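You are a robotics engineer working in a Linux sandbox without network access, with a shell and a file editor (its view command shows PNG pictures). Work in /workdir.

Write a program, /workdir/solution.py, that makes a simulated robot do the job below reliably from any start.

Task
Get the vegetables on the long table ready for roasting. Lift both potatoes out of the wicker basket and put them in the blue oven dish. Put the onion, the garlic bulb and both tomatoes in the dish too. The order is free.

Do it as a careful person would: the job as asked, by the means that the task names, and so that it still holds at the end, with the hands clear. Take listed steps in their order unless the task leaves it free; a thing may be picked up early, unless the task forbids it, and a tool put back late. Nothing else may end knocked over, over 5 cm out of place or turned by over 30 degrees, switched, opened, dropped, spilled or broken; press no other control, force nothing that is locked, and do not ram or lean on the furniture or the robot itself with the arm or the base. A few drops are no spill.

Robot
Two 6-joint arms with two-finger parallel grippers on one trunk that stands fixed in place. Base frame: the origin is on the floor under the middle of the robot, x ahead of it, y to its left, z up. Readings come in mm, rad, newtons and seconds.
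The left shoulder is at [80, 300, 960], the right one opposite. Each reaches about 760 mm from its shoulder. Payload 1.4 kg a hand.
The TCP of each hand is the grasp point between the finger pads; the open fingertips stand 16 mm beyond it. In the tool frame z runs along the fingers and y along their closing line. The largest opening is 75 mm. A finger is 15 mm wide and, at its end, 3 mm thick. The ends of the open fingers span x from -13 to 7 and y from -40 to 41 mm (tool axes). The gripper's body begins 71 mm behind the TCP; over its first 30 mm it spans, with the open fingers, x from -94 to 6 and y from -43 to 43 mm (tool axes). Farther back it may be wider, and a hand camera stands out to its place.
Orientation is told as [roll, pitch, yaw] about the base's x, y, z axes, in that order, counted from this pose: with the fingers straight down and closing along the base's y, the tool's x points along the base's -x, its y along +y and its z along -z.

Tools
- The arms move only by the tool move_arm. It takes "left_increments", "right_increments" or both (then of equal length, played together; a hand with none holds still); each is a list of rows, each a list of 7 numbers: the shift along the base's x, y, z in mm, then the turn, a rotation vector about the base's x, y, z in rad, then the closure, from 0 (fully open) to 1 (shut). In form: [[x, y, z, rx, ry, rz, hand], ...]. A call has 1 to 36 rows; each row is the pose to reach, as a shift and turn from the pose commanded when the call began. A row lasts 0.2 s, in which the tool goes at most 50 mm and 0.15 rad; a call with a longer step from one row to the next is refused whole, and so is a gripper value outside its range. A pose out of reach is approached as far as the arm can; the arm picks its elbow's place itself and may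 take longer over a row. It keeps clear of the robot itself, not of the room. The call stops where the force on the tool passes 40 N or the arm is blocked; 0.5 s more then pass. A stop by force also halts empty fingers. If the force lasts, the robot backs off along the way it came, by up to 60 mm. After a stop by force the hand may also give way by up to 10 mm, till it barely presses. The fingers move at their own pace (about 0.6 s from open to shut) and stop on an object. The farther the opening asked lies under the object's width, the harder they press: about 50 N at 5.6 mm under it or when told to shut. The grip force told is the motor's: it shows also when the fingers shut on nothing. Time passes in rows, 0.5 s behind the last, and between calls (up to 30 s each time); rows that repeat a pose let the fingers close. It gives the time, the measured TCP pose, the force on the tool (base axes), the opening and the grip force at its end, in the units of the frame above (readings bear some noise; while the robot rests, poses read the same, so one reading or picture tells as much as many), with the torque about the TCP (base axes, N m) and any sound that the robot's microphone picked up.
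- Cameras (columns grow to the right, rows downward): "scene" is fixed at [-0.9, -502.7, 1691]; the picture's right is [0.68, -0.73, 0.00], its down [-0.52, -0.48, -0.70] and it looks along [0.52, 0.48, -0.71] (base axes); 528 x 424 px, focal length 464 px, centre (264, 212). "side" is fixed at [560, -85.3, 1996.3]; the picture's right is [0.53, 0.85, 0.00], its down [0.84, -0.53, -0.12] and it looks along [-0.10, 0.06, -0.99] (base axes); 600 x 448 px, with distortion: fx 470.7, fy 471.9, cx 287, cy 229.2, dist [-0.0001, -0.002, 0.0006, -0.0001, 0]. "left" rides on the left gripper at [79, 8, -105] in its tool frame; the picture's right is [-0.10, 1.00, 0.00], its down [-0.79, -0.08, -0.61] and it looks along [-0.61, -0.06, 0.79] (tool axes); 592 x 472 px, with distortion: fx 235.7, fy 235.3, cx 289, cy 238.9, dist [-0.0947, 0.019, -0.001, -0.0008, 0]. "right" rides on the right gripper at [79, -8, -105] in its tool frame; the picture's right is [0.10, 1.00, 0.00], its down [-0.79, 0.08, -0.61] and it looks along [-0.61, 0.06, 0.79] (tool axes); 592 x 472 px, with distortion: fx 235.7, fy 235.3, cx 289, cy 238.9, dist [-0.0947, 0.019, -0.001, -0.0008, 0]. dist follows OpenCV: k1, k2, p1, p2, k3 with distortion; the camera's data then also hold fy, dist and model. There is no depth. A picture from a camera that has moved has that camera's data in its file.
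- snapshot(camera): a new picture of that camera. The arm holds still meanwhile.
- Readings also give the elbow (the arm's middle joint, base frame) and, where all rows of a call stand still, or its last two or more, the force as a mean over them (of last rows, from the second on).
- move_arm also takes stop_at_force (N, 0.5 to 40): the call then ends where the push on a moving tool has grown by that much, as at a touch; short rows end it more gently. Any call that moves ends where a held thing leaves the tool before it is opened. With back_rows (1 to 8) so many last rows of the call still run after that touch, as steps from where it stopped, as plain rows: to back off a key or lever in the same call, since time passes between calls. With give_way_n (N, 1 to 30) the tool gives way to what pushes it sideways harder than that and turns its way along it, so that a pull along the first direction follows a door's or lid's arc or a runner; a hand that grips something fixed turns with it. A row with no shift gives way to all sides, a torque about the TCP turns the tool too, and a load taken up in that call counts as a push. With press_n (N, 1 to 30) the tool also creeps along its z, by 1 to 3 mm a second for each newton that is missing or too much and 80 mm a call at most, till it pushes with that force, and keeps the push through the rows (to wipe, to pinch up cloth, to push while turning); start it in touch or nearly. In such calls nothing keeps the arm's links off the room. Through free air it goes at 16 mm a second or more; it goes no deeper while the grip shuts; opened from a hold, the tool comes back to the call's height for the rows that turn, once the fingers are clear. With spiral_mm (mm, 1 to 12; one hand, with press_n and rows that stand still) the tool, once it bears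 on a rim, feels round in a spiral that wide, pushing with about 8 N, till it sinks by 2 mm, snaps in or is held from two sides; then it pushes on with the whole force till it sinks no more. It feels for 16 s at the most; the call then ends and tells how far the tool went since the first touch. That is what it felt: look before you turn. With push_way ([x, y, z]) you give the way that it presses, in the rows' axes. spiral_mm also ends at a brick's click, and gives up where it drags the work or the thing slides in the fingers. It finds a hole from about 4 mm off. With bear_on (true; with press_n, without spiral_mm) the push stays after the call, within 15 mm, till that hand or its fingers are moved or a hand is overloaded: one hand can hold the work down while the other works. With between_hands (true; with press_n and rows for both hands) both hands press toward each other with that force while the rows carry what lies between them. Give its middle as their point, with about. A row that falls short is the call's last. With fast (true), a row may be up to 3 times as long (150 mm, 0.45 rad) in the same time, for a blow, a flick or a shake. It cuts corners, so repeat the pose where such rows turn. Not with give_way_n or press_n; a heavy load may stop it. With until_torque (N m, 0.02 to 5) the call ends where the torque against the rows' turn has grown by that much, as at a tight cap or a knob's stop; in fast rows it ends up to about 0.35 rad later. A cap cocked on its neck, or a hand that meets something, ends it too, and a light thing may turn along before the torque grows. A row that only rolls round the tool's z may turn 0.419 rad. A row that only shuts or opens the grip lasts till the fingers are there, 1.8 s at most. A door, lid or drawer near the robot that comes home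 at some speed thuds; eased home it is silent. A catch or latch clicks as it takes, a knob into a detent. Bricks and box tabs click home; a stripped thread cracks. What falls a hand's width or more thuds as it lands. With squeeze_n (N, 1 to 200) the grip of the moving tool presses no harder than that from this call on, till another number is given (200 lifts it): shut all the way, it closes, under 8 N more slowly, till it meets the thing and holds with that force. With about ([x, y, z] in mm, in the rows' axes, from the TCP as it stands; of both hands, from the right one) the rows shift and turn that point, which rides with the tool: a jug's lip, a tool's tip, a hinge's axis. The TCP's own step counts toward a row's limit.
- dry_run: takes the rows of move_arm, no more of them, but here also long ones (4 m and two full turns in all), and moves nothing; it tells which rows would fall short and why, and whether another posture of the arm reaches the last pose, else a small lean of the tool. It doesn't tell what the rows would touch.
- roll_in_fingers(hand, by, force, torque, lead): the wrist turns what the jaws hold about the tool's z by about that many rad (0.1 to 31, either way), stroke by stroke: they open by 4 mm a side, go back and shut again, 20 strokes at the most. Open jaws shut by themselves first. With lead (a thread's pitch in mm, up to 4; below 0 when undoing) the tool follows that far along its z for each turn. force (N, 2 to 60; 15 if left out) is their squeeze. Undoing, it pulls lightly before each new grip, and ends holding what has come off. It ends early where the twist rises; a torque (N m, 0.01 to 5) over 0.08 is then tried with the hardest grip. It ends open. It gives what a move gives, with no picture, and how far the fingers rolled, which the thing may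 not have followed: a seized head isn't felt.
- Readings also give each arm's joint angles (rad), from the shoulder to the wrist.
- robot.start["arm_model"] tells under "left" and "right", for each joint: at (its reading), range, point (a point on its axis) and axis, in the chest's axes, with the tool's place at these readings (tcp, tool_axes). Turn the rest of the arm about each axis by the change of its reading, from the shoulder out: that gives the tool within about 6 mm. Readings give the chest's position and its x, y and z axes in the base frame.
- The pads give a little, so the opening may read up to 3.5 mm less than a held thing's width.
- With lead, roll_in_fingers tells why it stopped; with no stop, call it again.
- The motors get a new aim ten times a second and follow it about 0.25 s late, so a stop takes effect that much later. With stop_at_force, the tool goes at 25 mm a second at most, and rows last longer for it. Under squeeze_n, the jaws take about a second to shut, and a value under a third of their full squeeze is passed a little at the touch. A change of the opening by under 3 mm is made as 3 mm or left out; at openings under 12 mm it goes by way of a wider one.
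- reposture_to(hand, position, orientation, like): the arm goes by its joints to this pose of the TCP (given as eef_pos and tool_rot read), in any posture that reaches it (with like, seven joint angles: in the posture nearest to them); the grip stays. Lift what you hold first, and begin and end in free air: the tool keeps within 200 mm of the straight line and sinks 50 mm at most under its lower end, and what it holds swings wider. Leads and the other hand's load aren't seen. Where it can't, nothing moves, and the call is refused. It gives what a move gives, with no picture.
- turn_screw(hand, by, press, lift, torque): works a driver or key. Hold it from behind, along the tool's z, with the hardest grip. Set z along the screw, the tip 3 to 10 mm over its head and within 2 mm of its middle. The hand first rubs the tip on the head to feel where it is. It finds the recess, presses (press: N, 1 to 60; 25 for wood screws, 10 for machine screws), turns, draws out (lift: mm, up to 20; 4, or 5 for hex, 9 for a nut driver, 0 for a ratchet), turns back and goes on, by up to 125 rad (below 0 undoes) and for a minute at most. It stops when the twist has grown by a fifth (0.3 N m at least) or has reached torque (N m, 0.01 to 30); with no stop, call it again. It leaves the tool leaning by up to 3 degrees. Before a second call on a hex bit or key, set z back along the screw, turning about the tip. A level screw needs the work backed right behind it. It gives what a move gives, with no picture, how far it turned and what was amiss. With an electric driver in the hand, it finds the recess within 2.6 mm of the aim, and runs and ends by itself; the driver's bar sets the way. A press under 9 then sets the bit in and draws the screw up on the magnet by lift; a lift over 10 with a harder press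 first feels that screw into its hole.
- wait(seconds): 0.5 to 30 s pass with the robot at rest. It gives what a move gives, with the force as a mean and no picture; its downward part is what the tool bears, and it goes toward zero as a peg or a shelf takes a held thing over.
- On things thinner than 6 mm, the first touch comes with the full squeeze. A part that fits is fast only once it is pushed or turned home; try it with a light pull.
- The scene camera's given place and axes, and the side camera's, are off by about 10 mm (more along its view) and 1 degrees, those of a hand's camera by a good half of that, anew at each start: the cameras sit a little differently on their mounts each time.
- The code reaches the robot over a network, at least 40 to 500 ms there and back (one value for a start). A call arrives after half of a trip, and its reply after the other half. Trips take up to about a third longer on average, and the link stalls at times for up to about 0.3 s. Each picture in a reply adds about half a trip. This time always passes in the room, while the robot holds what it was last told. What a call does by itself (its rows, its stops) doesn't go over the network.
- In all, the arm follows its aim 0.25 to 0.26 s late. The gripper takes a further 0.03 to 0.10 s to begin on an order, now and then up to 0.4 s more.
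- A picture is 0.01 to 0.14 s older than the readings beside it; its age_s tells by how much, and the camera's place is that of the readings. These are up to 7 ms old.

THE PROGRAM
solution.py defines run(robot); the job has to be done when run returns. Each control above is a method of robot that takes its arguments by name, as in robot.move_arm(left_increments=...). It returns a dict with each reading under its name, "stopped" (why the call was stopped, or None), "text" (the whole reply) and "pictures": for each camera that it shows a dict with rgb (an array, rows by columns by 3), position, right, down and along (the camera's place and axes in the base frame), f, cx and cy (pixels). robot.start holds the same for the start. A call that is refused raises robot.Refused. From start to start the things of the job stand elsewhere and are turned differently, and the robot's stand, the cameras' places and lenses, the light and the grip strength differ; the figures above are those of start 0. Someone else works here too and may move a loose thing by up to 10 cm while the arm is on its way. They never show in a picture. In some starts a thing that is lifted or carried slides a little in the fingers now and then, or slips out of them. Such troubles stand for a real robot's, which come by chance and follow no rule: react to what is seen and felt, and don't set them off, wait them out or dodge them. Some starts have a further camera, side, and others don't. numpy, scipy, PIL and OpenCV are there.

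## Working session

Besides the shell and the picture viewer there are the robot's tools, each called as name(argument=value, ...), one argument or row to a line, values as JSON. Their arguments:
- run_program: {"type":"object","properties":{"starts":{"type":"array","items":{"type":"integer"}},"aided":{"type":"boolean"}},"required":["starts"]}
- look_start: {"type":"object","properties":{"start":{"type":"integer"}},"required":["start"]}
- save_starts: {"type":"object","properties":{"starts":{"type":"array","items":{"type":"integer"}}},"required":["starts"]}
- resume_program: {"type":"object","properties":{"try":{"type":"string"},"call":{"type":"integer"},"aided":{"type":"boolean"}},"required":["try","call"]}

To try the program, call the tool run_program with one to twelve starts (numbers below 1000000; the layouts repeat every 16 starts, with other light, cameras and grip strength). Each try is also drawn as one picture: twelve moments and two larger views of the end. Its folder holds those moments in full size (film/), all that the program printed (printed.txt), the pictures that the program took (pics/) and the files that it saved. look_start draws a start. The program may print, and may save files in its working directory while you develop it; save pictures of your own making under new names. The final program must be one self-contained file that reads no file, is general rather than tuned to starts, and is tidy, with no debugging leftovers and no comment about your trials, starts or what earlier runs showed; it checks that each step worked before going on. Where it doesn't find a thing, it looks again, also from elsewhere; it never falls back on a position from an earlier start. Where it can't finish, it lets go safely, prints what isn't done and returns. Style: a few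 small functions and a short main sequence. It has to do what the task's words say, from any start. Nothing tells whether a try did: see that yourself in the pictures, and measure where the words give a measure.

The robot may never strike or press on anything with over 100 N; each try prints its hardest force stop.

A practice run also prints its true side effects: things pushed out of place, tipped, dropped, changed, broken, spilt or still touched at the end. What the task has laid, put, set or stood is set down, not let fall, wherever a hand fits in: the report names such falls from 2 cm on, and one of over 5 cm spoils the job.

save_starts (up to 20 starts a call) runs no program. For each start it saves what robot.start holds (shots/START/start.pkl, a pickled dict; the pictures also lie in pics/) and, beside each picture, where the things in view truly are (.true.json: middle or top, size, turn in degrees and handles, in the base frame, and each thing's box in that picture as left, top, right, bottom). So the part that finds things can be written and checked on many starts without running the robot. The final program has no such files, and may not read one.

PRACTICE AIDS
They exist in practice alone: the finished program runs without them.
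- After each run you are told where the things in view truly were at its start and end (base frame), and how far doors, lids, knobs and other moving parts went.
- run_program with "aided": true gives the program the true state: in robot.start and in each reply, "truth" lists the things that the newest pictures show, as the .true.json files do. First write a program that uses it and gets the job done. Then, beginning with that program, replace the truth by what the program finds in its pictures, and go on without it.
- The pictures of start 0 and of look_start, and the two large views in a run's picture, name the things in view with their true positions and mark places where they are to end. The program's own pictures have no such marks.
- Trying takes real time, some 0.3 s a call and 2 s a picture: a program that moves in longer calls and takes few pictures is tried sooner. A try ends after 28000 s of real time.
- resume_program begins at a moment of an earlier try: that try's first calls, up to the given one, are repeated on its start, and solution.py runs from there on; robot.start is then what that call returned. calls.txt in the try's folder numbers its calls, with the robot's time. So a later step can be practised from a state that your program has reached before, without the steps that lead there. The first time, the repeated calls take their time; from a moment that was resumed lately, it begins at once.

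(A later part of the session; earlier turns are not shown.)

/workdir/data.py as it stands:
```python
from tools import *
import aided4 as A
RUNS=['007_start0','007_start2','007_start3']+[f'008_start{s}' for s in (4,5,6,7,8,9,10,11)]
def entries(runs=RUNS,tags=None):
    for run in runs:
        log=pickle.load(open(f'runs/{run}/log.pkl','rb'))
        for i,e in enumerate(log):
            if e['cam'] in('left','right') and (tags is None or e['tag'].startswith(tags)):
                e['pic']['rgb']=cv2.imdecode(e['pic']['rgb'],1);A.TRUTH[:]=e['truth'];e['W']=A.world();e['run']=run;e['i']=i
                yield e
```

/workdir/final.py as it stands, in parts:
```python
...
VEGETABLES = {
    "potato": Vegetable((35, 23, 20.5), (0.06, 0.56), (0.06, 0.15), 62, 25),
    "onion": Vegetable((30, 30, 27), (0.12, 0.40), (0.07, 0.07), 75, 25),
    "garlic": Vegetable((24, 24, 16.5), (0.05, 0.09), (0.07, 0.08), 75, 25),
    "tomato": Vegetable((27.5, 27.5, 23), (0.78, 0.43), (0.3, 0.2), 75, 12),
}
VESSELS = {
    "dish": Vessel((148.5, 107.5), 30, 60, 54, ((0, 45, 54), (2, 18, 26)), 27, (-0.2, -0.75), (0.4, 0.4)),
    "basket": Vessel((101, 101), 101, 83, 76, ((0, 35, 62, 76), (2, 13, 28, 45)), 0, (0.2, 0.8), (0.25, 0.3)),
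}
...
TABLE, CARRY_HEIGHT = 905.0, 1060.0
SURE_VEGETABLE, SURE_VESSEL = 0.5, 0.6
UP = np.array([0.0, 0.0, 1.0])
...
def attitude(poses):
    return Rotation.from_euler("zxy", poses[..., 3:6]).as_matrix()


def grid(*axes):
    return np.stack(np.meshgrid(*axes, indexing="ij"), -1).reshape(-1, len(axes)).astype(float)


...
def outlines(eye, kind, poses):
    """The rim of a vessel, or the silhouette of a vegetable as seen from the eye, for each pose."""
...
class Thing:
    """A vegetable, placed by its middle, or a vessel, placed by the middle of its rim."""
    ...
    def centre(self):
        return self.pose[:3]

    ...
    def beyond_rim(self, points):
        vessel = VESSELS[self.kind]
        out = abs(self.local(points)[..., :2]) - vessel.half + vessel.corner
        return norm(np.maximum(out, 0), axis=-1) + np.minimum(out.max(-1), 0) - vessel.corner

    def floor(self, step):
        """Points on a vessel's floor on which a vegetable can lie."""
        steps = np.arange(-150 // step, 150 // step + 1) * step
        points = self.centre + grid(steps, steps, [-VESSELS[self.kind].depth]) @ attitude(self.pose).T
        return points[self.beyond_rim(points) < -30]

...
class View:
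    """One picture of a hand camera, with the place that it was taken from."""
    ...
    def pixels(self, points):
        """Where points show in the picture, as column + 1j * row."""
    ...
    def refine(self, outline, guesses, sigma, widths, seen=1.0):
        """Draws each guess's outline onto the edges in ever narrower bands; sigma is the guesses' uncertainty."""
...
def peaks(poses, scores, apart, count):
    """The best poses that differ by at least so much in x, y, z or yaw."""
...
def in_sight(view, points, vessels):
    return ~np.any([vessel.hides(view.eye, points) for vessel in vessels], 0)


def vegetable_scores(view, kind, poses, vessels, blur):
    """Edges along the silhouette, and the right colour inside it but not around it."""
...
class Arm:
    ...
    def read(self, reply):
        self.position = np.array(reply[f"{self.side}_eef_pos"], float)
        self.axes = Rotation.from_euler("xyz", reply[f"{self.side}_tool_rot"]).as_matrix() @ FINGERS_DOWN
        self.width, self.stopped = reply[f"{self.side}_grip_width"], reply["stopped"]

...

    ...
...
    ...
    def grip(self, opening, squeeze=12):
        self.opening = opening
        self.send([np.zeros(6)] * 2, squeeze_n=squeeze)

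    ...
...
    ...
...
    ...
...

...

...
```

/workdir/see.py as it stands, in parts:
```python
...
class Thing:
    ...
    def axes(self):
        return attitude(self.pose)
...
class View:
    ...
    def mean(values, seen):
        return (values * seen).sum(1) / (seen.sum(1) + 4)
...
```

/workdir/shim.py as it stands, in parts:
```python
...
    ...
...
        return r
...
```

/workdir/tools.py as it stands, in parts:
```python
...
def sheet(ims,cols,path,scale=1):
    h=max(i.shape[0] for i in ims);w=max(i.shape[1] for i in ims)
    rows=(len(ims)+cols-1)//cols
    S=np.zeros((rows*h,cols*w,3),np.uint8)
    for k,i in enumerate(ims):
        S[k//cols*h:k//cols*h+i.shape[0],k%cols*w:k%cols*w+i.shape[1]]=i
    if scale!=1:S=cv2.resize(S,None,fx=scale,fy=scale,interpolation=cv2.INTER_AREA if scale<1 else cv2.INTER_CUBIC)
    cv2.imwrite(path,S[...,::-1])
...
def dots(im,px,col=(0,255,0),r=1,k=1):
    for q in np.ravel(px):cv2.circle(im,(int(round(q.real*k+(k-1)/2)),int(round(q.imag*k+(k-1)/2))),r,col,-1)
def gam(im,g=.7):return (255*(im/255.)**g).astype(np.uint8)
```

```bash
    return ((view.match(pixels, normals, blur) + colour) * in_sight(view, points, vessels)).mean(1)


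def fit_vegetable(view, kind, spots, vessels):
    """The likeliest places of one kind of vegetable that rests on one of the spots."""
    radii, oblong = VEGETABLES[kind].radii, kind == "potato"
    yaws = np.arange(0, np.pi, np.pi / 6) if oblong else [0]
    poses = grid(range(len(spots)), [0], [0], yaws, [0], [0], [1])
    poses[:, :3] = spots[poses[:, 0].astype(int)] + radii[2] * UP
    blur = 1 if norm(spots.mean(0) - view.eye) > 220 else 2
    poses = peaks(poses, vegetable_scores(view, kind, poses, vessels, 2 * blur), (10, 10, 99, 0.6), 30)
    sigma = np.array([15, 15, 4 if oblong else 10, 0.3 if oblong else 1e-3, 1e-3, 1e-3, 0.04 if oblong else 0.02])
    seen = in_sight(view, outlines(view.eye, kind, poses), vessels)
    poses = view.refine(lambda p: outlines(view.eye, kind, p), poses, sigma, (6 * blur, 4 * blur, 3 * blur), seen)
    return [Thing(kind, *fit) for fit in zip(poses, vegetable_scores(view, kind, poses, vessels, blur))]


def find_vegetables(view, counts, spots, vessels, known=()):
    """Adds the surest vegetables to the known ones, up to the given count of each kind."""
    found = list(known)
    options = [thing for kind in counts for thing in fit_vegetable(view, kind, spots, vessels)]
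    for thing in sorted(options, key=lambda option: -option.score):
        apart = all(norm((thing.centre - other.centre)[:2]) > 36 for other in found)
        if thing.score > SURE_VEGETABLE and apart and kinds(found)[thing.kind] < counts[thing.kind]:
            found.append(thing)
    return found


def kinds(things):
    return Counter(thing.kind for thing in things)


# Moving

class Arm:
    """One arm. It keeps the commanded pose (aim) beside the measured one, since the soft joints trail it."""

    def __init__(self, robot, side):
        self.robot, self.side, self.opening, self.mount = robot, side, FULL_OPENING, np.zeros(3)
        self.sign = 1 if side == "left" else -1
        self.shoulder = np.array([60.0, 300.0 * self.sign, 960.0])
        self.read(robot.start)
        self.aim, self.aim_axes = self.position, self.axes

    def read(self, reply):
        self.position = np.array(reply[f"{self.side}_eef_pos"], float)
        self.axes = Rotation.from_euler("xyz", reply[f"{self.side}_tool_rot"]).as_matrix() @ FINGERS_DOWN
        self.width, self.stopped = reply[f"{self.side}_grip_width"], reply["stopped"]

    def holds(self):
        return self.opening == 0 and self.width > EMPTY_GRIP

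    def reaches(self, position, axes, spare=0.0):
        """Whether the links are long enough for a pose and the wrist bends far enough."""
        wrist = position + axes @ np.array([-44.0, 0.0, -166.3]) - self.shoulder
        radius = norm(wrist[..., :2], axis=-1)
        lean = np.arctan2((axes[..., :2, 2] * wrist[..., :2]).sum(-1) / radius, -axes[..., 2, 2])
        out, up = radius - 20 - 74 * np.sin(lean), wrist[..., 2] + 74 * np.cos(lean)
        span = np.hypot(out, up)
        forearm = np.arctan2(out, up) + np.arccos(np.clip((span**2 + 252**2 - 264**2) / (2 * 252 * span), -1, 1))
        return (span < 511 - spare) & (lean + forearm > 1.43 + spare / 200)

    def leaned(self, position, axes):
        """The axes, leaned outward by as little as brings the position within reach."""
        hinge = unit(np.cross(position - self.shoulder, UP))
        options = spin(np.radians(np.arange(0, 70, 0.5))[:, None] * hinge) @ axes
        return options[self.reaches(position, options).argmax()]

    def stances(self, point, angles):
        """Tool axes over a point for (outward lean, sideways lean, roll) in degrees."""
        heading = spin(np.arctan2(*(point - self.shoulder)[1::-1]) * UP)
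        return heading @ Rotation.from_euler("YXZ", np.multiply(angles, (-1, 1, 1)), degrees=True).as_matrix() @ FINGERS_DOWN

    def send(self, rows, **options):
        rows_with_grip = [[*map(float, row), 1 - self.opening / FULL_OPENING] for row in rows]
        reply = self.robot.move_arm(**{f"{self.side}_increments": rows_with_grip}, **options)
        self.read(reply)
        self.aim, self.aim_axes = self.aim + rows[-1][:3], spin(rows[-1][3:]) @ self.aim_axes
        if self.stopped or "out of reach" in reply["text"]:
            self.aim, self.aim_axes = self.position, self.axes

    def glide(self, position, axes, pace=40.0):
        """Commands a straight move that starts and ends gently, at up to pace mm a row."""
        shift, turn = position - self.aim, turn_between(self.aim_axes, axes)
        path = [np.zeros(6)]
        for part in np.linspace(0, 1, 30)[1:]:
            leaned = self.leaned(self.aim + part * shift, spin(part * turn) @ self.aim_axes)
            path.append(np.r_[part * shift, turn_between(self.aim_axes, leaned)])
        effort = np.r_[0, np.cumsum(norm(np.diff(path, axis=0) / np.repeat((pace, 0.13), 3), axis=1))]
        count = int(effort[-1]) + 5
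        speed = np.minimum(np.minimum(np.arange(count) + 0.5, np.arange(count)[::-1] + 0.5), 4)
        marks = np.cumsum(speed) / speed.sum() * effort[-1]
        rows = np.stack([np.interp(marks, effort, column) for column in np.transpose(path)], -1)
        while len(rows):
            last, rest = rows[:36][-1], rows[36:]
            self.send(rows[:36])
            rows = [] if self.stopped else [np.r_[row[:3] - last[:3], turn_between(spin(last[3:]), spin(row[3:]))] for row in rest]

    def move(self, position, axes=None, tolerance=20.0, pace=40.0):
        """Goes to a pose and makes up for the joints' lag, within bounds; false if the arm was stopped."""
        axes = self.leaned(position, self.aim_axes if axes is None else axes)
        for _ in range(3):
            near = norm(position - self.position) < 40
            lag = np.clip(self.aim - self.position, (-10, -10, -12), (10, 10, 20)) * near
            self.glide(position + lag, axes, pace)
            if self.stopped or norm(position - self.position) < tolerance:
                break
        return not self.stopped

    def grip(self, opening, squeeze=12):
        self.opening = opening
        self.send([np.zeros(6)] * 2, squeeze_n=squeeze)

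    def rise(self):
        return self.move(np.r_[self.aim[:2], max(self.aim[2], CARRY_HEIGHT)])

    def park(self):
        home = np.array([380.0, self.shoulder[1], 1150.0])
        if norm(home - self.aim) > 40:
            self.move(home, FINGERS_DOWN)

    def look(self):
        """A picture, taken once the arm has come to rest."""
        for _ in range(6):
            before = self.position
            self.read(self.robot.wait(seconds=0.7))
            if norm(self.position - before) < 0.4:
                break
        return View(self.robot.snapshot(camera=self.side)["pictures"][self.side], self.axes @ self.mount)

    def peer(self, point, side=1):
        """A steep look at a point, with the wrist rolled so that the fingers stand beside it in the picture."""
        point, roll = np.r_[point[:2], TABLE + 25], side * self.sign
        axes = self.stances(point, grid(range(0, 60, 2), [-12 * roll], [105 * roll]))
        positions = point - axes @ (CAMERA + 335 * np.array([-0.34, 0, 0.94]))
        steepest = self.reaches(positions, axes, 10).argmax()
        self.opening = FULL_OPENING
        self.move(positions[steepest], axes[steepest], 30)
        return self.look()

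    def calibrate(self):
        """Finds where the camera sits against the fingers, whose edges stay put while the background changes."""
        views = [View(self.robot.start["pictures"][self.side])]
        self.move(np.array([480.0, self.shoulder[1], 1100.0]), FINGERS_DOWN)
        views.append(self.look())
        self.park()
        view = self.look()
        view.maps = {blur: np.mean([each.edges(blur) for each in views + [view]], 0) for blur in (1, 2)}
        fingers = np.r_[polyline(FINGER_OUTLINE, 45), polyline(FINGER_OUTLINE[::-1] * (1, -1, 1), 45)]

        def outline(shifts):
            return self.position + (fingers - shifts[:, None]) @ self.axes.T

        shifts = grid(np.arange(-18, 19, 1.5), np.arange(-18, 19, 1.5), range(-36, 37, 3)) @ view.axes @ self.axes
        best = view.match(*view.trace(outline(shifts)), 2).mean(1).argmax()
        self.mount = view.refine(outline, shifts[[best]], np.full(3, 10.0), (4, 3))[0]


# Planning

STANCES = grid(range(5, 62, 2), range(-24, 25, 8), range(-72, 73, 12))
Hold = namedtuple("Hold", "kind shape pad source")


def hand_points(opening):
    """Points on the fingers and the camera, in the tool's axes."""
    back = polyline([(6, 4, 16), (6, 8, 0), (6, 34, -64)], 11)
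    front = polyline([(-10, 4, 16), (-20, 7, 0), (-55, 28, -64)], 6)
    finger = np.r_[back, front, [(6, 0, 16)]] + (0, opening / 2, 0)
    stalk = polyline([(10, 0, -111), (70, 0, -111)], 7)
    camera = polyline([(70, 20, -112), (87, 20, -97), (104, 20, -113)], 5)
    return np.r_[finger, finger * (1, -1, 1), stalk, camera, camera * (1, -1, 1)]


def crowding(points, margins, obstacles, floor):
    """The cost of coming nearer to the floor or to obstacles than the margins; vegetables give way a little."""
    gaps = [points[..., 2] - floor + 4] + [thing.gap(points) + 4 * (thing.kind in VEGETABLES) for thing in obstacles]
    return sum(np.maximum(margins - gap, 0).max(-1) ** 2 for gap in gaps)


def hand_crowding(positions, axes, opening, obstacles, floor):
    hand = hand_points(opening)
    return crowding(positions[..., None, :] + hand @ axes.swapaxes(-1, -2), 5 + 0.07 * norm(hand, axis=1), obstacles, floor)


def awkwardness(arm, positions, axes):
    lean, side, roll = STANCES.T
    return 0.3 * lean + (side / 8) ** 2 + (roll / 25) ** 2 + (axes[:, 2, 1] / 0.12) ** 2 + 1e6 * ~arm.reaches(positions, axes, 4)


def plan_grasp(arm, target, obstacles):
    """The cost of the best grasp, its tool axes and where it has the target in those axes."""
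    model, axes = VEGETABLES[target.kind], arm.stances(target.centre, STANCES)
    cost = awkwardness(arm, target.centre - axes @ PAD, axes)
    if target.kind == "potato":
        cost += (axes[:, :, 1] @ attitude(target.pose)[:, 0] / 0.05) ** 2
    keep, rises = np.argsort(cost)[:300], np.array([[0.0], [3.0], [6.0]])
    axes = axes[keep]
    positions = target.centre - axes @ PAD + rises[..., None] * UP
    cost = cost[keep] + rises**2 + hand_crowding(positions, axes, model.opening, obstacles, target.centre[2] - model.radii[2] - 1)
    rise, stance = np.unravel_index(cost.argmin(), cost.shape)
    return cost.min(), axes[stance], (target.centre - positions[rise, stance]) @ axes[stance]


def plan_release(arm, hold, spot, obstacles):
    """The cost of the best way to set the held vegetable on a spot, and the tool's pose for it."""
    axes = arm.stances(spot, STANCES)
    shapes = axes @ hold.shape
    centres = spot + norm(shapes[:, 2], axis=1)[:, None] * UP
    positions = centres - axes @ hold.pad
    cost = awkwardness(arm, positions, axes) + 150 * (1 - unit(shapes[:, :, 2])[:, 2])
    keep = np.argsort(cost)[:100]
    cost = cost[keep] + hand_crowding(positions[keep], axes[keep], min(arm.width + 15, FULL_OPENING), obstacles, spot[2])
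    cost += crowding(centres[keep, None] + RING[::4] @ shapes[keep].swapaxes(1, 2), 11, obstacles, -np.inf)
    best = keep[cost.argmin()]
    return cost.min(), positions[best], axes[best]


def choose_spot(arm, hold, dish, obstacles, later):
    """A free spot in the dish that leaves good ones for the arms that bring the later vegetables."""
    spots = dish.floor(15)
    spots = spots[dish.beyond_rim(spots) < -45]
    room = [thing.gap(spots + 24 * UP) for thing in obstacles if thing.kind in VEGETABLES]
    taken = sum((np.maximum(45 - gap, 0) ** 2 / 4 for gap in room), np.zeros(len(spots)))
    own = np.array([plan_release(arm, hold, spot, obstacles)[0] if cost < 250 else 1e4 + cost for spot, cost in zip(spots, taken)])
    stretch = {each: norm((spots - each.shoulder)[:, :2], axis=1) for each in [arm] + later}
    costs = np.array([own - 0.2 * stretch[arm]]
                     + [own if each is arm else taken + (np.maximum(stretch[each] - 520, 0) / 15) ** 2 for each in later])
    clash = np.maximum(80 - norm(spots[:, None] - spots, axis=-1), 0) ** 2 / 5
    plans = np.random.default_rng(0).integers(len(spots), size=(300, len(costs)))
    for turn in list(range(len(costs))) * 4:
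        plans[:, turn] = (costs[turn] + clash[np.delete(plans, turn, 1)].sum(1)).argmin(1)
    totals = costs[np.arange(len(costs)), plans].sum(1) + clash[plans[:, :, None], plans[:, None]].sum((1, 2)) / 2
    return spots[plans[totals.argmin(), 0]]


# The job

class Unfinished(Exception):
    """The job cannot go on."""


class Kitchen:
    """The arms and what is known of the table."""

    def __init__(self, robot):
        self.arms = [Arm(robot, "left"), Arm(robot, "right")]
        self.dish = self.basket = None
        self.contents, self.lifted, self.misses = [], Counter(), []

    def due(self):
        return WANTED - kinds(self.contents)

    def vessels(self):
        return [vessel for vessel in (self.dish, self.basket) if vessel]

    def nearer_arm(self, point):
        return self.arms[int(point[1] < 0)]

    def call(self, arm):
        """Clears the table for one arm."""
        self.arms[arm is self.arms[0]].park()
        return arm


def refit(arm, view, vessel, contents, span):
    """Finds a vessel anew and moves its contents along. Its apparent tilt is the hand's, so the view is levelled."""
    found = find_vessel(view, vessel.kind, vessel.centre, (span, span))
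    if found.score < SURE_VESSEL:
        return False
    level = attitude(found.pose * (0, 0, 0, 0, 1, 1, 0)).T
    view.eye, view.axes = arm.position + level @ (view.eye - arm.position), view.axes @ level.T
    centre = arm.position + level @ (found.centre - arm.position)
    turn = (found.pose[3] - vessel.pose[3] + np.pi / 2) % np.pi - np.pi / 2
    for thing in contents + [vessel]:
        thing.pose = np.r_[centre + spin(turn * UP) @ (thing.centre - vessel.centre), thing.pose[3] + turn, 0, 0, 1]
    return True


def locate(kitchen, kind):
    """Searches the whole table for a vessel, from the arms' resting places and then from above."""
    found = []
    for arm in kitchen.arms:
        arm.park()
        found.append(find_vessel(arm.look(), kind, (540, 220 * arm.sign), (170, 340)))
    for point in LOOKOUTS:
        best = max(found, key=lambda thing: thing.score)
        if best.score > SURE_VESSEL + 0.1:
            return Thing(kind, best.pose * (1, 1, 1, 1, 0, 0, 1))
        found.append(find_vessel(kitchen.call(kitchen.nearer_arm(point)).peer(point), kind, point, (170, 170)))


def inspect_dish(kitchen, arm):
    """Notes what lies in the dish, and looks from the other side too if something seems to be missing."""
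    found = None
    for side in (1, -1):
        view = kitchen.call(arm).peer(kitchen.dish.centre, side)
        if refit(arm, view, kitchen.dish, kitchen.contents + (found or []), 120):
            found = find_vegetables(view, kitchen.lifted, kitchen.dish.floor(5), [kitchen.dish], found or [])
            if kinds(found) == kitchen.lifted:
                break
    if found is None:
        raise Unfinished("the dish is not to be seen")
    kitchen.contents = found


def survey(kitchen, arm, point, side):
    """The vegetables still due that lie around a point, on the table or in the basket."""
    view, basket = arm.peer(point, side), kitchen.basket
    spots = np.r_[point[:2], TABLE] + grid(range(-190, 191, 6), range(-190, 191, 6), [0])
    spots = spots[norm(spots - arm.shoulder, axis=1) < 720]
    in_basket = basket and basket.beyond_rim(np.r_[point[:2], TABLE]) < 0 and refit(arm, view, basket, [], 130)
    if in_basket:
        spots = basket.floor(4)
    else:
        spots = spots[np.all([vessel.beyond_rim(spots) > 10 for vessel in kitchen.vessels()], 0)]
    return find_vegetables(view, kitchen.due(), spots, kitchen.vessels())


def track(kitchen, arm, target, span):
    """Looks at the target again and corrects its place; false if it is no longer there."""
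    view, basket = arm.look(), kitchen.basket
    in_basket = basket and basket.beyond_rim(target.centre) < 0
    if in_basket and not refit(arm, view, basket, [target], span):
        return False
    steps = np.arange(-span, span + 1, 4) * (0.4 if in_basket else 1)
    spots = target.centre + grid(steps, steps, [-VEGETABLES[target.kind].radii[2]])
    best = max(fit_vegetable(view, target.kind, spots, kitchen.vessels()), key=lambda thing: thing.score)
    share = in_sight(view, outlines(view.eye, target.kind, target.pose), kitchen.vessels()).mean()
    if share > 0.6 and not in_basket:
        target.pose = best.pose
    return best.score > 0.8 * SURE_VEGETABLE * share or share <= 0.6


def pick(kitchen, arm, target, axes, pad):
    """Closes in on the target under the camera's eye and grips it; gives the hold, or None."""
    model, basket = VEGETABLES[target.kind], kitchen.basket
    arm.opening = model.opening
    for offset, span, tolerance in ((80 * UP - 70 * axes[:, 2], 48, 45), (65 * UP, 28, 9), (0 * UP, 16, 6)):
        hidden = not offset.any() and basket and basket.beyond_rim(target.centre) < 0
        for _ in range(3):
            if not arm.move(target.centre - axes @ pad + offset, axes, 0.7 * tolerance, 40 if offset.any() else 16):
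                return None
            if not hidden and not track(kitchen, arm, target, span):
                return None
            if hidden or norm(target.centre - axes @ pad + offset - arm.position) < tolerance:
                break
    hold = Hold(target.kind, arm.axes.T @ attitude(target.pose) * model.radii,
                (target.centre - arm.position) @ arm.axes * (1, 0, 1), (arm.position, axes))
    arm.grip(0, model.squeeze)
    return hold if arm.holds() else None


def set_down(arm, position, axes):
    """Lowers the held vegetable and lets go; false, still holding, if something stops it well above the place."""
    if not arm.move(np.r_[position[:2], CARRY_HEIGHT - 10], axes, 10) or not arm.holds():
        return False
    arm.glide(position - 2 * UP, axes, 18)
    if arm.position[2] > position[2] + 28:
        return False
    arm.grip(min(arm.width + 10, FULL_OPENING))
    return True


def place(kitchen, arm, hold):
    """Carries the held vegetable to the dish and sets it on a free spot; false if it did not get there."""
    dish, due = kitchen.dish, kitchen.due() - Counter([hold.kind])
    later = [kitchen.nearer_arm(kitchen.basket.centre) if kind == "potato" and kitchen.basket else arm for kind in due.elements()]
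    for distance in (170, 210, 140):
        if not arm.rise() or not arm.holds():
            return False
        lookout = dish.centre - distance * unit((dish.centre - arm.shoulder) * (1, 1, 0)) + 135 * UP
        arm.move(lookout, arm.stances(lookout, (0, 0, 0)))
        if arm.holds() and refit(arm, arm.look(), dish, kitchen.contents, 120):
            obstacles = kitchen.vessels() + kitchen.contents
            _, position, axes = plan_release(arm, hold, choose_spot(arm, hold, dish, obstacles, later), obstacles)
            if set_down(arm, position, axes):
                return True
    return False


def let_go(arm, hold):
    """Puts back what the hand still holds, and lifts the hand clear."""
    if hold and arm.holds():
        arm.rise()
        set_down(arm, *hold.source)
    if arm.opening == 0:
        arm.grip(min(max(arm.width + 10, 55), FULL_OPENING))
    arm.rise()


def fetch(kitchen, point, side):
    """Tries to bring one vegetable from around a point to the dish; false if there is none to try."""
    arm = kitchen.call(kitchen.nearer_arm(point))
    things = survey(kitchen, arm, point, side)
    plans = [(*plan_grasp(arm, thing, kitchen.vessels() + [other for other in things if other is not thing]), thing)
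             for thing in things if sum(norm(thing.centre - miss) < 30 for miss in kitchen.misses) < 2]
    cost, axes, pad, target = min(plans, key=lambda plan: plan[0], default=(np.inf, None, None, None))
    if cost >= 1e6:
        return False
    seen_at, hold = target.centre, None
    try:
        hold = pick(kitchen, arm, target, axes, pad)
        if not (hold and place(kitchen, arm, hold)):
            print(f"The {target.kind} did not get into the dish; looking again.")
            kitchen.misses.append(seen_at)
    finally:
        let_go(arm, hold)
    if hold:
        kitchen.lifted = (kitchen.lifted + Counter([target.kind])) & WANTED
        inspect_dish(kitchen, arm)
    return True


LOOKOUTS = [(520, 430), (520, 230), (520, -230), (520, -430), (450, 60), (450, -60), (450, 600), (450, -600)]


def fill_dish(kitchen):
    for arm in kitchen.arms:
        arm.rise()
    for arm in kitchen.arms:
        arm.calibrate()
    kitchen.dish, kitchen.basket = locate(kitchen, "dish"), locate(kitchen, "basket")
    if not kitchen.dish:
        raise Unfinished("the dish was not found")
    for side in (1, -1, 1):
        kitchen.misses = []
        for point in LOOKOUTS[:2] + [None] * bool(kitchen.basket) + LOOKOUTS[2:]:
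            for _ in range(10):
                if not kitchen.due() or not fetch(kitchen, np.array(point or kitchen.basket.centre), side):
                    break


def run(robot):
    kitchen = Kitchen(robot)
    try:
        fill_dish(kitchen)
    except (Unfinished, robot.Refused) as trouble:
        print(f"Stopped: {trouble}")
    for arm in kitchen.arms:
        arm.park()
    due = ", ".join(kitchen.due().elements())
    print(f"Not done; not seen in the dish: {due}." if due else "All six vegetables are in the dish.")
E
cat > shim.py <<'E'


# ---- development shim ----
import pickle, time, builtins, io
np.set_printoptions(precision=1, suppress=True, linewidth=200)
LOG, TRUTH, OUT, STATE = [], [], io.StringIO(), {}
def log(*a): builtins.print(*a, file=OUT)
def print(*a): builtins.print(*a); log('PRINT', *a)
def true(kind=None):
    out = []
    for t in TRUTH:
        for k in list(VEGETABLES) + list(VESSELS):
            if k in t['name'] and kind in (None, k):
                c = np.array(t['centre'], float)
                if k in VESSELS: c[2] = TABLE + VESSELS[k].height
                out.append(Thing(k, np.r_[c, np.radians(t['yaw']), 0, 0, 1]))
    return out
def nearest(kind, p):
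    return min(true(kind), key=lambda t: norm(t.centre - p), default=None)
def vs(t):
    n = nearest(t.kind, t.centre)
    return '%s %s s%.2f' % (t.kind, t.centre, t.score) + (' err %s' % (t.centre - n.centre) if n else '')
_read = Arm.read
def read(self, reply):
    _read(self, reply); self.reply = reply
    if reply.get('truth'): TRUTH[:] = reply['truth']
Arm.read = read
_glide = Arm.glide
def glide(self, p, a, pace=40.0):
    _glide(self, p, a, pace)
    log('     glide', self.side, p, 'err', self.position - p, 'rot', np.degrees(turn_between(a, self.axes)), 'F', self.reply[self.side + '_ft_force'], 'w', self.width, 't', self.reply['t'], '!! ' + self.stopped if self.stopped else '', '!! REACH' * ('out of reach' in self.reply['text']))
Arm.glide = glide
_grip = Arm.grip
def grip(self, o, s=12):
    if o and self.holds() and STATE.get('aided'):
        k = STATE['kind']; STATE['tag'] = 'down'; self.look(); n = nearest(k, self.position); d = nearest('dish', self.position)
        if n and d: log('   DOWN', k, 'true z above rest %.0f' % (n.centre[2] - 911 - VEGETABLES[k].radii[2]), 'vs planned in dish', (n.centre - d.centre - STATE['spot'])[:2], 'in tool', (n.centre - self.position) @ self.axes)
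    _grip(self, o, s); log('     grip', o, self.width, self.reply[self.side + '_grip_force'], '!! ' + self.stopped if self.stopped else '')
Arm.grip = grip
_look = Arm.look
def look(self):
    robot = self.robot; t0 = self.reply['t']
    class Spy:
        def wait(s, **k): return robot.wait(**k)
        def snapshot(s, **k):
            d = robot.snapshot(**k)
            if d.get('truth'): TRUTH[:] = d['truth']
            return d
    self.robot = Spy(); v = _look(self); self.robot = robot
    LOG.append(dict(tag=STATE.get('tag', ''), cam=self.side, pic=v.picture, truth=list(TRUTH), pos=self.position, axes=self.axes, width=self.width, mount=self.mount, args=STATE.get('args')))
    log('    look #%d' % (len(LOG) - 1), STATE.get('tag'), 'waited %.1f' % (self.reply['t'] - t0))
    return v
Arm.look = look
def wrap(name, before=None, after=None):
    f = globals()[name]
    def g(*a, **k):
        if before: before(*a, **k)
        t0 = time.process_time(); r = f(*a, **k)
        if after: log('  ', name, after(r, *a, **k), '(%.1fs)' % (time.process_time() - t0))
        return r
    globals()[name] = g
def tag(t, args=None): STATE.update(tag=t, args=pickle.loads(pickle.dumps(args)))
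P = lambda ts: [(t.kind, t.pose) for t in ts]
wrap('find_vessel', after=lambda r, *a: vs(r) + ' angles %s' % np.degrees(r.pose[3:6]))
wrap('refit', after=lambda r, arm, view, vessel, c, span: '%s %s' % (r, vs(vessel)))
wrap('fit_vegetable', after=lambda r, *a: ' | '.join('%s %s %.2f' % (t.kind, t.centre.round(), t.score) for t in [Thing(r[0].kind, p, max(x.score for x in r if (x.pose == p).all())) for p in peaks(np.array([x.pose for x in r]), np.array([x.score for x in r]), (25, 25, 99, 99), 3)]))
wrap('find_vegetables', after=lambda r, *a: ' | '.join(map(vs, r)))
wrap('locate', lambda k, kind: tag('locate ' + kind))
wrap('inspect_dish', lambda k, arm: tag('dish', (P(k.vessels()), dict(k.lifted))))
wrap('survey', lambda k, arm, p, side: (tag('survey', (P(k.vessels()), p, dict(k.due()))), log('SURVEY', p, side, dict(k.due()))))
wrap('track', lambda k, arm, t, span: tag('track%d %s' % (span, t.kind), (P(k.vessels()), P([t]), span)), lambda r, k, arm, t, span: '%s %s in tool %s' % (r, vs(t), (t.centre - arm.position) @ arm.axes))
wrap('pick', lambda k, arm, t, axes, pad: (STATE.update(kind=t.kind), log('PICK', vs(t), 'lean %.0f' % np.degrees(np.arccos(-axes[2, 2])))), lambda r, *a: r and r.pad)
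wrap('place', lambda k, arm, h: tag('place ' + h.kind, (P(k.vessels()), h.pad, h.shape)), lambda r, *a: r)
def spotted(r, arm, hold, dish, obstacles, later):
    STATE['spot'] = r - dish.centre; c, p, a = plan_release(arm, hold, r, obstacles)
    return '%s cost %.0f lean %.0f' % (r - dish.centre, c, np.degrees(np.arccos(-a[2, 2])))
wrap('choose_spot', after=spotted)
_run = run
def run(robot):
    STATE['aided'] = bool(robot.start.get('truth'))
    try: _run(robot)
    finally:
        for e in LOG: e['pic'] = dict(e['pic'], rgb=cv2.imencode('.png', e['pic']['rgb'])[1])
        pickle.dump(LOG, open('log.pkl', 'wb')); open('log.txt', 'w').write(OUT.getvalue())
E
cat > t27.py <<'E'
from data import *
import final as F,time
from final import *
np.set_printoptions(precision=2,suppress=True,linewidth=200)
S={}
for e in entries(RUNS[3:],tags=('pick',)):
    st,k=e['tag'].split();v=View(e['pic'],e['axes']@e['mount'])
    t=min([t for t in e['W'] if t.kind==k],key=lambda t:norm((t.centre-e['pos'])[:2]))
    V=[Thing(x.kind,np.r_[x.centre,x.yaw,0,0,1]) for x in e['W'] if x.kind in VESSELS]
    span=dict(pick0=48,pick1=28,pick2=16)[st];tt=Thing(k,np.r_[t.centre,t.yaw,0,0,1]);sc=0
    if k=='potato':
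        if st=='pick2':continue
        b=[x for x in V if x.kind=='basket'][0];arm=type('A',(),dict(position=e['pos']))
        f=find_vessel(v,'basket',b.centre,(span,span));sc=f.score;refit(arm,v,b,[tt],span);span*=.4
        S.setdefault((st,'basket'),[]).append((sc,*(tt.centre-t.centre),1,0))
    steps=np.arange(-span,span+1,4);t0=time.time()
    best=max(fit_vegetable(v,k,tt.centre+grid(steps,steps,[-VEGETABLES[k].radii[2]]),V),key=lambda t:t.score)
    S.setdefault((st,k),[]).append((best.score,*(best.centre-tt.centre),best.pose[6],time.time()-t0))
for key,d in sorted(S.items()):
    d=np.array(d);print(key,len(d),'score',np.sort(d[:,0])[[0,1,2,len(d)//2]],'mean',d[:,1:].mean(0),'sd',d[:,1:5].std(0),'max',abs(d[:,1:4]).max(0))
E
OMP_NUM_THREADS=1 python t27.py
```

```text
('pick0', 'basket') 17 score [0.82 0.83 0.87 0.94] mean [ 2.3  -3.41  9.28  1.    0.  ] sd [3.46 4.91 6.9  0.  ] max [ 7.49 14.59 23.45]
('pick0', 'garlic') 8 score [0.9  0.91 0.98 1.02] mean [ 0.93 -3.45 -4.13  1.    0.12] sd [12.71  8.98  6.41  0.01] max [22.88 19.24 11.34]
('pick0', 'onion') 10 score [0.48 0.51 0.56 0.81] mean [-3.98 -0.53 -0.22  1.    0.13] sd [25.37  7.31  5.09  0.01] max [43.17 16.94 13.39]
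('pick0', 'potato') 17 score [0.65 0.67 0.69 0.76] mean [-1.82  0.37 -0.16  1.    0.1 ] sd [9.1  3.21 0.94 0.02] max [14.17  5.41  2.25]
('pick0', 'tomato') 17 score [0.28 0.83 0.83 0.9 ] mean [ 1.84  2.85 -3.67  1.    0.12] sd [12.09 14.07  8.47  0.01] max [38.79 46.02 19.79]
('pick1', 'basket') 17 score [0.65 0.65 0.71 0.75] mean [ 1.85 -4.03  3.96  1.    0.  ] sd [ 4.18  6.63 12.63  0.  ] max [14.98 24.42 30.22]
('pick1', 'garlic') 8 score [0.94 1.04 1.05 1.11] mean [ 4.28 -3.6  -6.88  1.    0.11] sd [2.95 5.46 3.4  0.  ] max [10.49 16.01 12.24]
('pick1', 'onion') 10 score [0.78 0.85 0.85 0.94] mean [-1.74 -0.96  0.75  1.    0.12] sd [3.06 4.87 7.04 0.  ] max [ 6.37 13.37 15.69]
('pick1', 'potato') 17 score [0.35 0.51 0.58 0.73] mean [ 1.12  0.68 -0.97  0.99  0.08] sd [7.58 7.48 1.67 0.02] max [18.46 16.93  4.31]
('pick1', 'tomato') 17 score [0.81 0.81 0.86 0.94] mean [ 2.94  0.52 -0.67  1.    0.12] sd [5.12 4.11 4.53 0.  ] max [20.58  7.42  9.65]
('pick2', 'garlic') 8 score [0.82 0.83 0.89 0.97] mean [ 5.91 -2.69 -8.25  1.    0.11] sd [2.59 3.28 2.58 0.  ] max [ 9.7  10.52 12.96]
('pick2', 'onion') 9 score [0.41 0.52 0.66 0.86] mean [-1.62 -0.93 -1.86  1.    0.12] sd [7.23 3.69 4.07 0.  ] max [21.84  7.28  8.  ]
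('pick2', 'tomato') 16 score [0.66 0.78 0.82 0.84] mean [ 4.88  0.18 -4.37  1.    0.11] sd [4.14 2.74 3.89 0.  ] max [13.    5.6   9.99]
```

```bash
cd /workdir && cat > t28.py <<'E'
from data import *
import final as F,time
from final import *
ims=[]
for e in entries(RUNS[3:],tags=('pick',)):
    st,k=e['tag'].split();v=View(e['pic'],e['axes']@e['mount'])
    t=min([t for t in e['W'] if t.kind==k],key=lambda t:norm((t.centre-e['pos'])[:2]))
    V=[Thing(x.kind,np.r_[x.centre,x.yaw,0,0,1]) for x in e['W'] if x.kind in VESSELS]
    span=dict(pick0=48,pick1=28,pick2=16)[st];tt=Thing(k,np.r_[t.centre,t.yaw,0,0,1]);sc=0;im=gam(e['pic']['rgb'],.75);show=False
    if k=='potato':
        if st=='pick2':continue
        b=[x for x in V if x.kind=='basket'][0];arm=type('A',(),dict(position=e['pos']))
        refit(arm,v,b,[tt],span);span*=.4;dots(im,v.pixels(outlines(v.eye,'basket',b.pose)),r=2);dots(im,v.pixels(outlines(v.eye,k,tt.pose)),(0,255,255),r=1)
        show=norm(tt.centre-t.centre)>18
    steps=np.arange(-span,span+1,4)
    best=max(fit_vegetable(v,k,tt.centre+grid(steps,steps,[-VEGETABLES[k].radii[2]]),V),key=lambda t:t.score)
    if show or best.score<.6 or norm(best.centre-tt.centre)>dict(pick0=40,pick1=20,pick2=16)[st]:
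        dots(im,v.pixels(outlines(v.eye,k,best.pose)),r=1);cv2.putText(im,'%s %d %s %.2f %s'%(e['run'][4:],e['i'],st,best.score,(tt.centre-t.centre if k=='potato' else best.centre-t.centre).round()),(5,15),0,.6,(255,255,0),2);ims.append(im[:330])
sheet(ims,4,'v/a.png',.8)
E
OMP_NUM_THREADS=1 python t28.py
```

```text
(no output)
```

View /workdir/v/a.png

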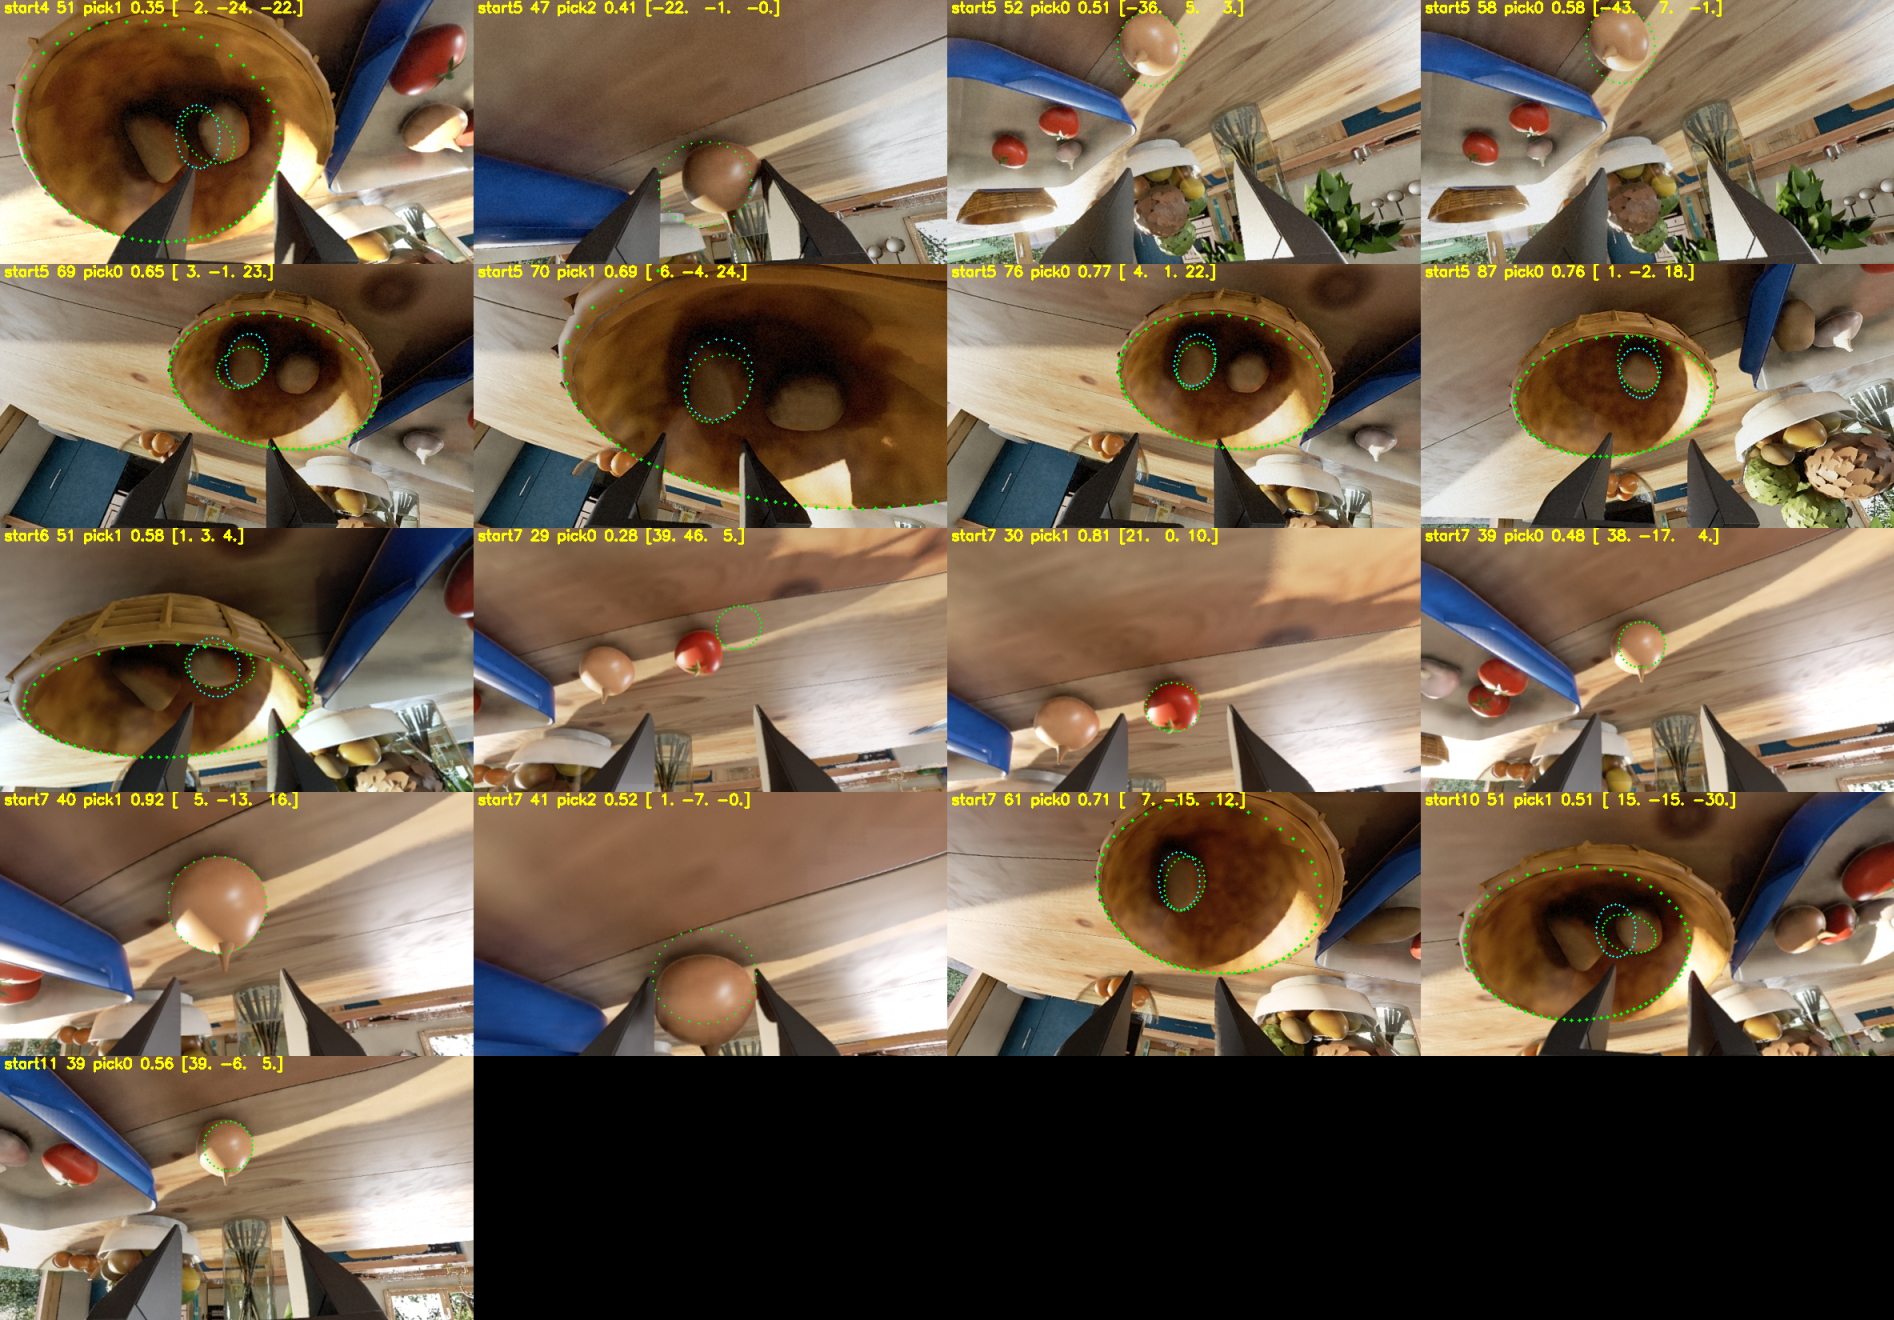

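```bash
cd /workdir && python - <<'E'
s=open('final.py').read()
a=s.index('def fit_vegetable(');b=s.index('def find_vegetables(')
s=s[:a]+'''def fit_vegetable(view, kind, spots, vessels, yaw=None):
    """The likeliest places of one kind of vegetable that rests on one of the spots."""
    yaws = np.arange(0, np.pi, np.pi / 6) if kind == "potato" and yaw is None else [yaw or 0]
    centres = spots + VEGETABLES[kind].radii[2] * UP
    poses = np.concatenate([np.c_[centres, np.tile((each, 0, 0, 1), (len(spots), 1))] for each in yaws])
    blur = 1 if norm(spots.mean(0) - view.eye) > 220 else 2
    poses = peaks(poses, vegetable_scores(view, kind, poses, vessels, 2 * blur), (10, 10, 10, 0.6), 40)
    height, scale = (4, 0.04) if kind == "potato" else (10, 0.02)
    sigma = np.array([15, 15, height, 0.3 if len(yaws) > 1 else 1e-3, 1e-3, 1e-3, scale])
    seen = in_sight(view, outlines(view.eye, kind, poses), vessels)
    poses = view.refine(lambda p: outlines(view.eye, kind, p), poses, sigma, (6 * blur, 4 * blur, 3 * blur), seen)
    return [Thing(kind, *fit) for fit in zip(poses, vegetable_scores(view, kind, poses, vessels, blur))]


'''+s[b:]
a=s.index('def track(');b=s.index('def set_down(')
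s=s[:a]+'''def track(kitchen, arm, target, span):
    """Looks at the target again and corrects its place; false if it is no longer there.

    The basket's shadows blur a vegetable's outline, so there the rim gives the range and the outline only the side.
    """
    view, in_basket = arm.look(), kitchen.in_basket(target.centre)
    if in_basket and span > 40 and not refit(arm, view, kitchen.basket, [target], span):
        return False
    steps = np.arange(-16, 17, 4) if in_basket else np.arange(-span, span + 1, 4)
    heights = [0] if in_basket else np.array([-0.5, 0, 0.5]) * span
    spots = target.centre + grid(steps, steps, heights) - VEGETABLES[target.kind].radii[2] * UP
    best = max(fit_vegetable(view, target.kind, spots, kitchen.vessels(), target.pose[3]), key=lambda thing: thing.score)
    share = in_sight(view, outlines(view.eye, target.kind, target.pose), kitchen.vessels()).mean()
    if share < 0.6:
        return True
    shift, across = best.centre - target.centre, arm.axes[:, 1]
    target.pose = target.pose + np.r_[across * (shift @ across) if in_basket else shift, 0, 0, 0, 0]
    return best.score > 0.9 * SURE_VEGETABLE * share


def pick(kitchen, arm, target, axes, pad):
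    """Closes in on the target under the camera's eye and grips it; gives the hold, or None."""
    model = VEGETABLES[target.kind]
    arm.opening = model.opening
    for offset, span, tolerance in ((80 * UP - 70 * axes[:, 2], 48, 45), (65 * UP, 28, 9), (0 * UP, 20, 6)):
        hidden = not offset.any() and kitchen.in_basket(target.centre)
        for _ in range(3):
            if not arm.move(target.centre - axes @ pad + offset, axes, 0.7 * tolerance, 40 if offset.any() else 16):
                return None
            if not hidden and not track(kitchen, arm, target, span):
                return None
            if hidden or norm(target.centre - axes @ pad + offset - arm.position) < tolerance:
                break
    hold = Hold(target.kind, arm.axes.T @ attitude(target.pose) * model.radii,
                (target.centre - arm.position) @ arm.axes * (1, 0, 1), (arm.position, axes))
    arm.grip(0, model.squeeze)
    return hold if arm.holds() else None


'''+s[b:]
s=s.replace('''    def nearer_arm(self, point):''','''    def in_basket(self, point):
        return self.basket is not None and self.basket.beyond_rim(np.r_[point[:2], TABLE]) < 0

    def nearer_arm(self, point):''')
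a=s.index('def survey(');b=s.index('def track(')
s=s[:a]+'''def survey(kitchen, arm, point, side):
    """The vegetables still due that lie around a point, in the basket or on the table."""
    view = arm.peer(point, side)
    if kitchen.in_basket(point) and refit(arm, view, kitchen.basket, [], 130):
        spots = kitchen.basket.floor(4)
    else:
        spots = np.r_[point[:2], TABLE] + grid(range(-190, 191, 6), range(-190, 191, 6), (-20, 0, 20))
        spots = spots[norm(spots - arm.shoulder, axis=1) < 720]
        spots = spots[np.all([vessel.beyond_rim(spots) > 10 for vessel in kitchen.vessels()], 0)]
    return find_vegetables(view, kitchen.due(), spots, kitchen.vessels())


'''+s[b:]
open('final.py','w').write(s)
E
cat > t27.py <<'E'
from data import *
import final as F,time
from final import *
np.set_printoptions(precision=2,suppress=True,linewidth=200)
S={}
for e in entries(RUNS[3:],tags=('pick',)):
    st,k=e['tag'].split();v=View(e['pic'],e['axes']@e['mount'])
    t=min([t for t in e['W'] if t.kind==k],key=lambda t:norm((t.centre-e['pos'])[:2]))
    K=Kitchen.__new__(Kitchen);K.dish=K.basket=None
    for x in e['W']:
        if x.kind in VESSELS:setattr(K,x.kind,Thing(x.kind,np.r_[x.centre,x.yaw,0,0,1]))
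    span=dict(pick0=48,pick1=28,pick2=20)[st];tt=Thing(k,np.r_[t.centre,t.yaw,0,0,1])
    if k=='potato' and st=='pick2':continue
    if st!='pick0' and last[0]==k and norm(last[1]-tt.centre)<60:tt.pose[:3]=last[1]
    arm=type('A',(),dict(position=e['pos'],axes=e['axes'],look=staticmethod(lambda:v)))
    f=F.fit_vegetable;got=[]
    F.fit_vegetable=lambda *a:(got.extend(f(*a)),got)[1]
    t0=time.time();before=tt.centre;ok=track(K,arm,tt,span);F.fit_vegetable=f;last=(k,tt.centre)
    S.setdefault((st,k),[]).append((max(g.score for g in got),*(tt.centre-t.centre),ok,time.time()-t0,norm(tt.centre-before)))
for key,d in sorted(S.items()):
    d=np.array(d);print(key,len(d),'score',np.sort(d[:,0])[[0,1,2,len(d)//2]],'mean',d[:,1:].mean(0),'sd',d[:,1:4].std(0),'max',abs(d[:,[1,2,3,6]]).max(0))
E
OMP_NUM_THREADS=1 python t27.py; cat final.py shim.py > solution.py
```

```text
('pick0', 'garlic') 8 score [0.9  0.97 1.   1.07] mean [  4.92  -3.9  -11.88   1.     0.17  23.66] sd [ 8.14  7.58 17.16] max [16.95 15.8  33.78 37.39]
('pick0', 'onion') 10 score [0.8  0.84 0.84 0.91] mean [-6.49 -2.28 -2.04  1.    0.17 20.29] sd [11.92  5.75 20.25] max [29.37 11.66 34.65 45.79]
('pick0', 'potato') 17 score [0.62 0.65 0.66 0.74] mean [ 2.4  -2.27  9.2   1.    0.42 11.64] sd [3.59 3.14 6.94] max [ 7.6   7.91 24.26 24.78]
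('pick0', 'tomato') 17 score [0.64 0.81 0.84 0.91] mean [ 2.22 -0.48 -1.79  1.    0.17 16.9 ] sd [14.1   9.35 13.49] max [53.34 20.22 26.06 60.33]
('pick1', 'garlic') 8 score [0.93 0.96 0.98 1.  ] mean [  8.5   -5.2  -13.7    1.     0.14  11.71] sd [2.58 4.87 8.9 ] max [13.02 15.84 29.57 26.82]
('pick1', 'onion') 10 score [0.59 0.79 0.83 0.91] mean [-0.52 -3.29 -2.12  1.    0.14 13.62] sd [ 4.68  8.09 12.59] max [11.08 22.74 32.98 43.87]
('pick1', 'potato') 17 score [0.46 0.61 0.62 0.76] mean [ 2.59 -2.05  9.44  1.    0.12  3.14] sd [3.53 3.62 7.09] max [ 7.73 12.11 23.89  9.73]
('pick1', 'tomato') 17 score [0.79 0.81 0.84 0.91] mean [ 3.35  0.58 -1.46  1.    0.14  9.8 ] sd [5.13 3.92 7.8 ] max [15.96  7.54 18.89 29.88]
('pick2', 'garlic') 8 score [0.92 0.95 1.   1.07] mean [ 12.79  -0.44 -17.3    1.     0.13  10.39] sd [6.49 4.46 7.77] max [20.08  9.8  25.6  21.06]
('pick2', 'onion') 9 score [0.63 0.66 0.67 0.89] mean [ 4.69 -3.19 -4.9   1.    0.13 10.54] sd [5.51 3.81 9.35] max [15.31 10.84 18.46 24.86]
('pick2', 'tomato') 16 score [0.76 0.8  0.81 0.86] mean [ 6.39  0.32 -5.61  1.    0.13  8.49] sd [4.59 2.92 5.28] max [13.3   6.24 13.48 17.97]
```

```bash
cd /workdir && cat > t29.py <<'E'
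from data import *
import final as F,time,sys
from final import *
ims=[]
for kind in sys.argv[1:]:
 for e in entries(RUNS[3:],tags=('pick1 '+kind,'pick2 '+kind)):
    st,k=e['tag'].split();v=View(e['pic'],e['axes']@e['mount'])
    t=min([t for t in e['W'] if t.kind==k],key=lambda t:norm((t.centre-e['pos'])[:2]))
    V=[Thing(x.kind,np.r_[x.centre,x.yaw,0,0,1]) for x in e['W'] if x.kind in VESSELS]
    steps=np.arange(-28,29,4)
    best=max(fit_vegetable(v,k,np.r_[t.centre[:2],905]+grid(steps,steps,[-28,-14,0,14]),V),key=lambda t:t.score)
    im=cv2.resize(gam(e['pic']['rgb'],.8),None,fx=2,fy=2,interpolation=cv2.INTER_CUBIC);dots(im,v.pixels(outlines(v.eye,k,best.pose)),k=2,r=2)
    q=v.pixels(best.centre);im=cv2.getRectSubPix(im,(300,300),(q.real*2,q.imag*2))
    cv2.putText(im,'%s %d %.2f %s'%(e['run'][4:],e['i'],best.score,(best.centre-t.centre).round()),(3,15),0,.5,(255,255,0),1);ims.append(im)
sheet(ims[:32],8,'v/a.png',.8)
E
OMP_NUM_THREADS=1 python t29.py garlic onion
```

```text
(no output)
```

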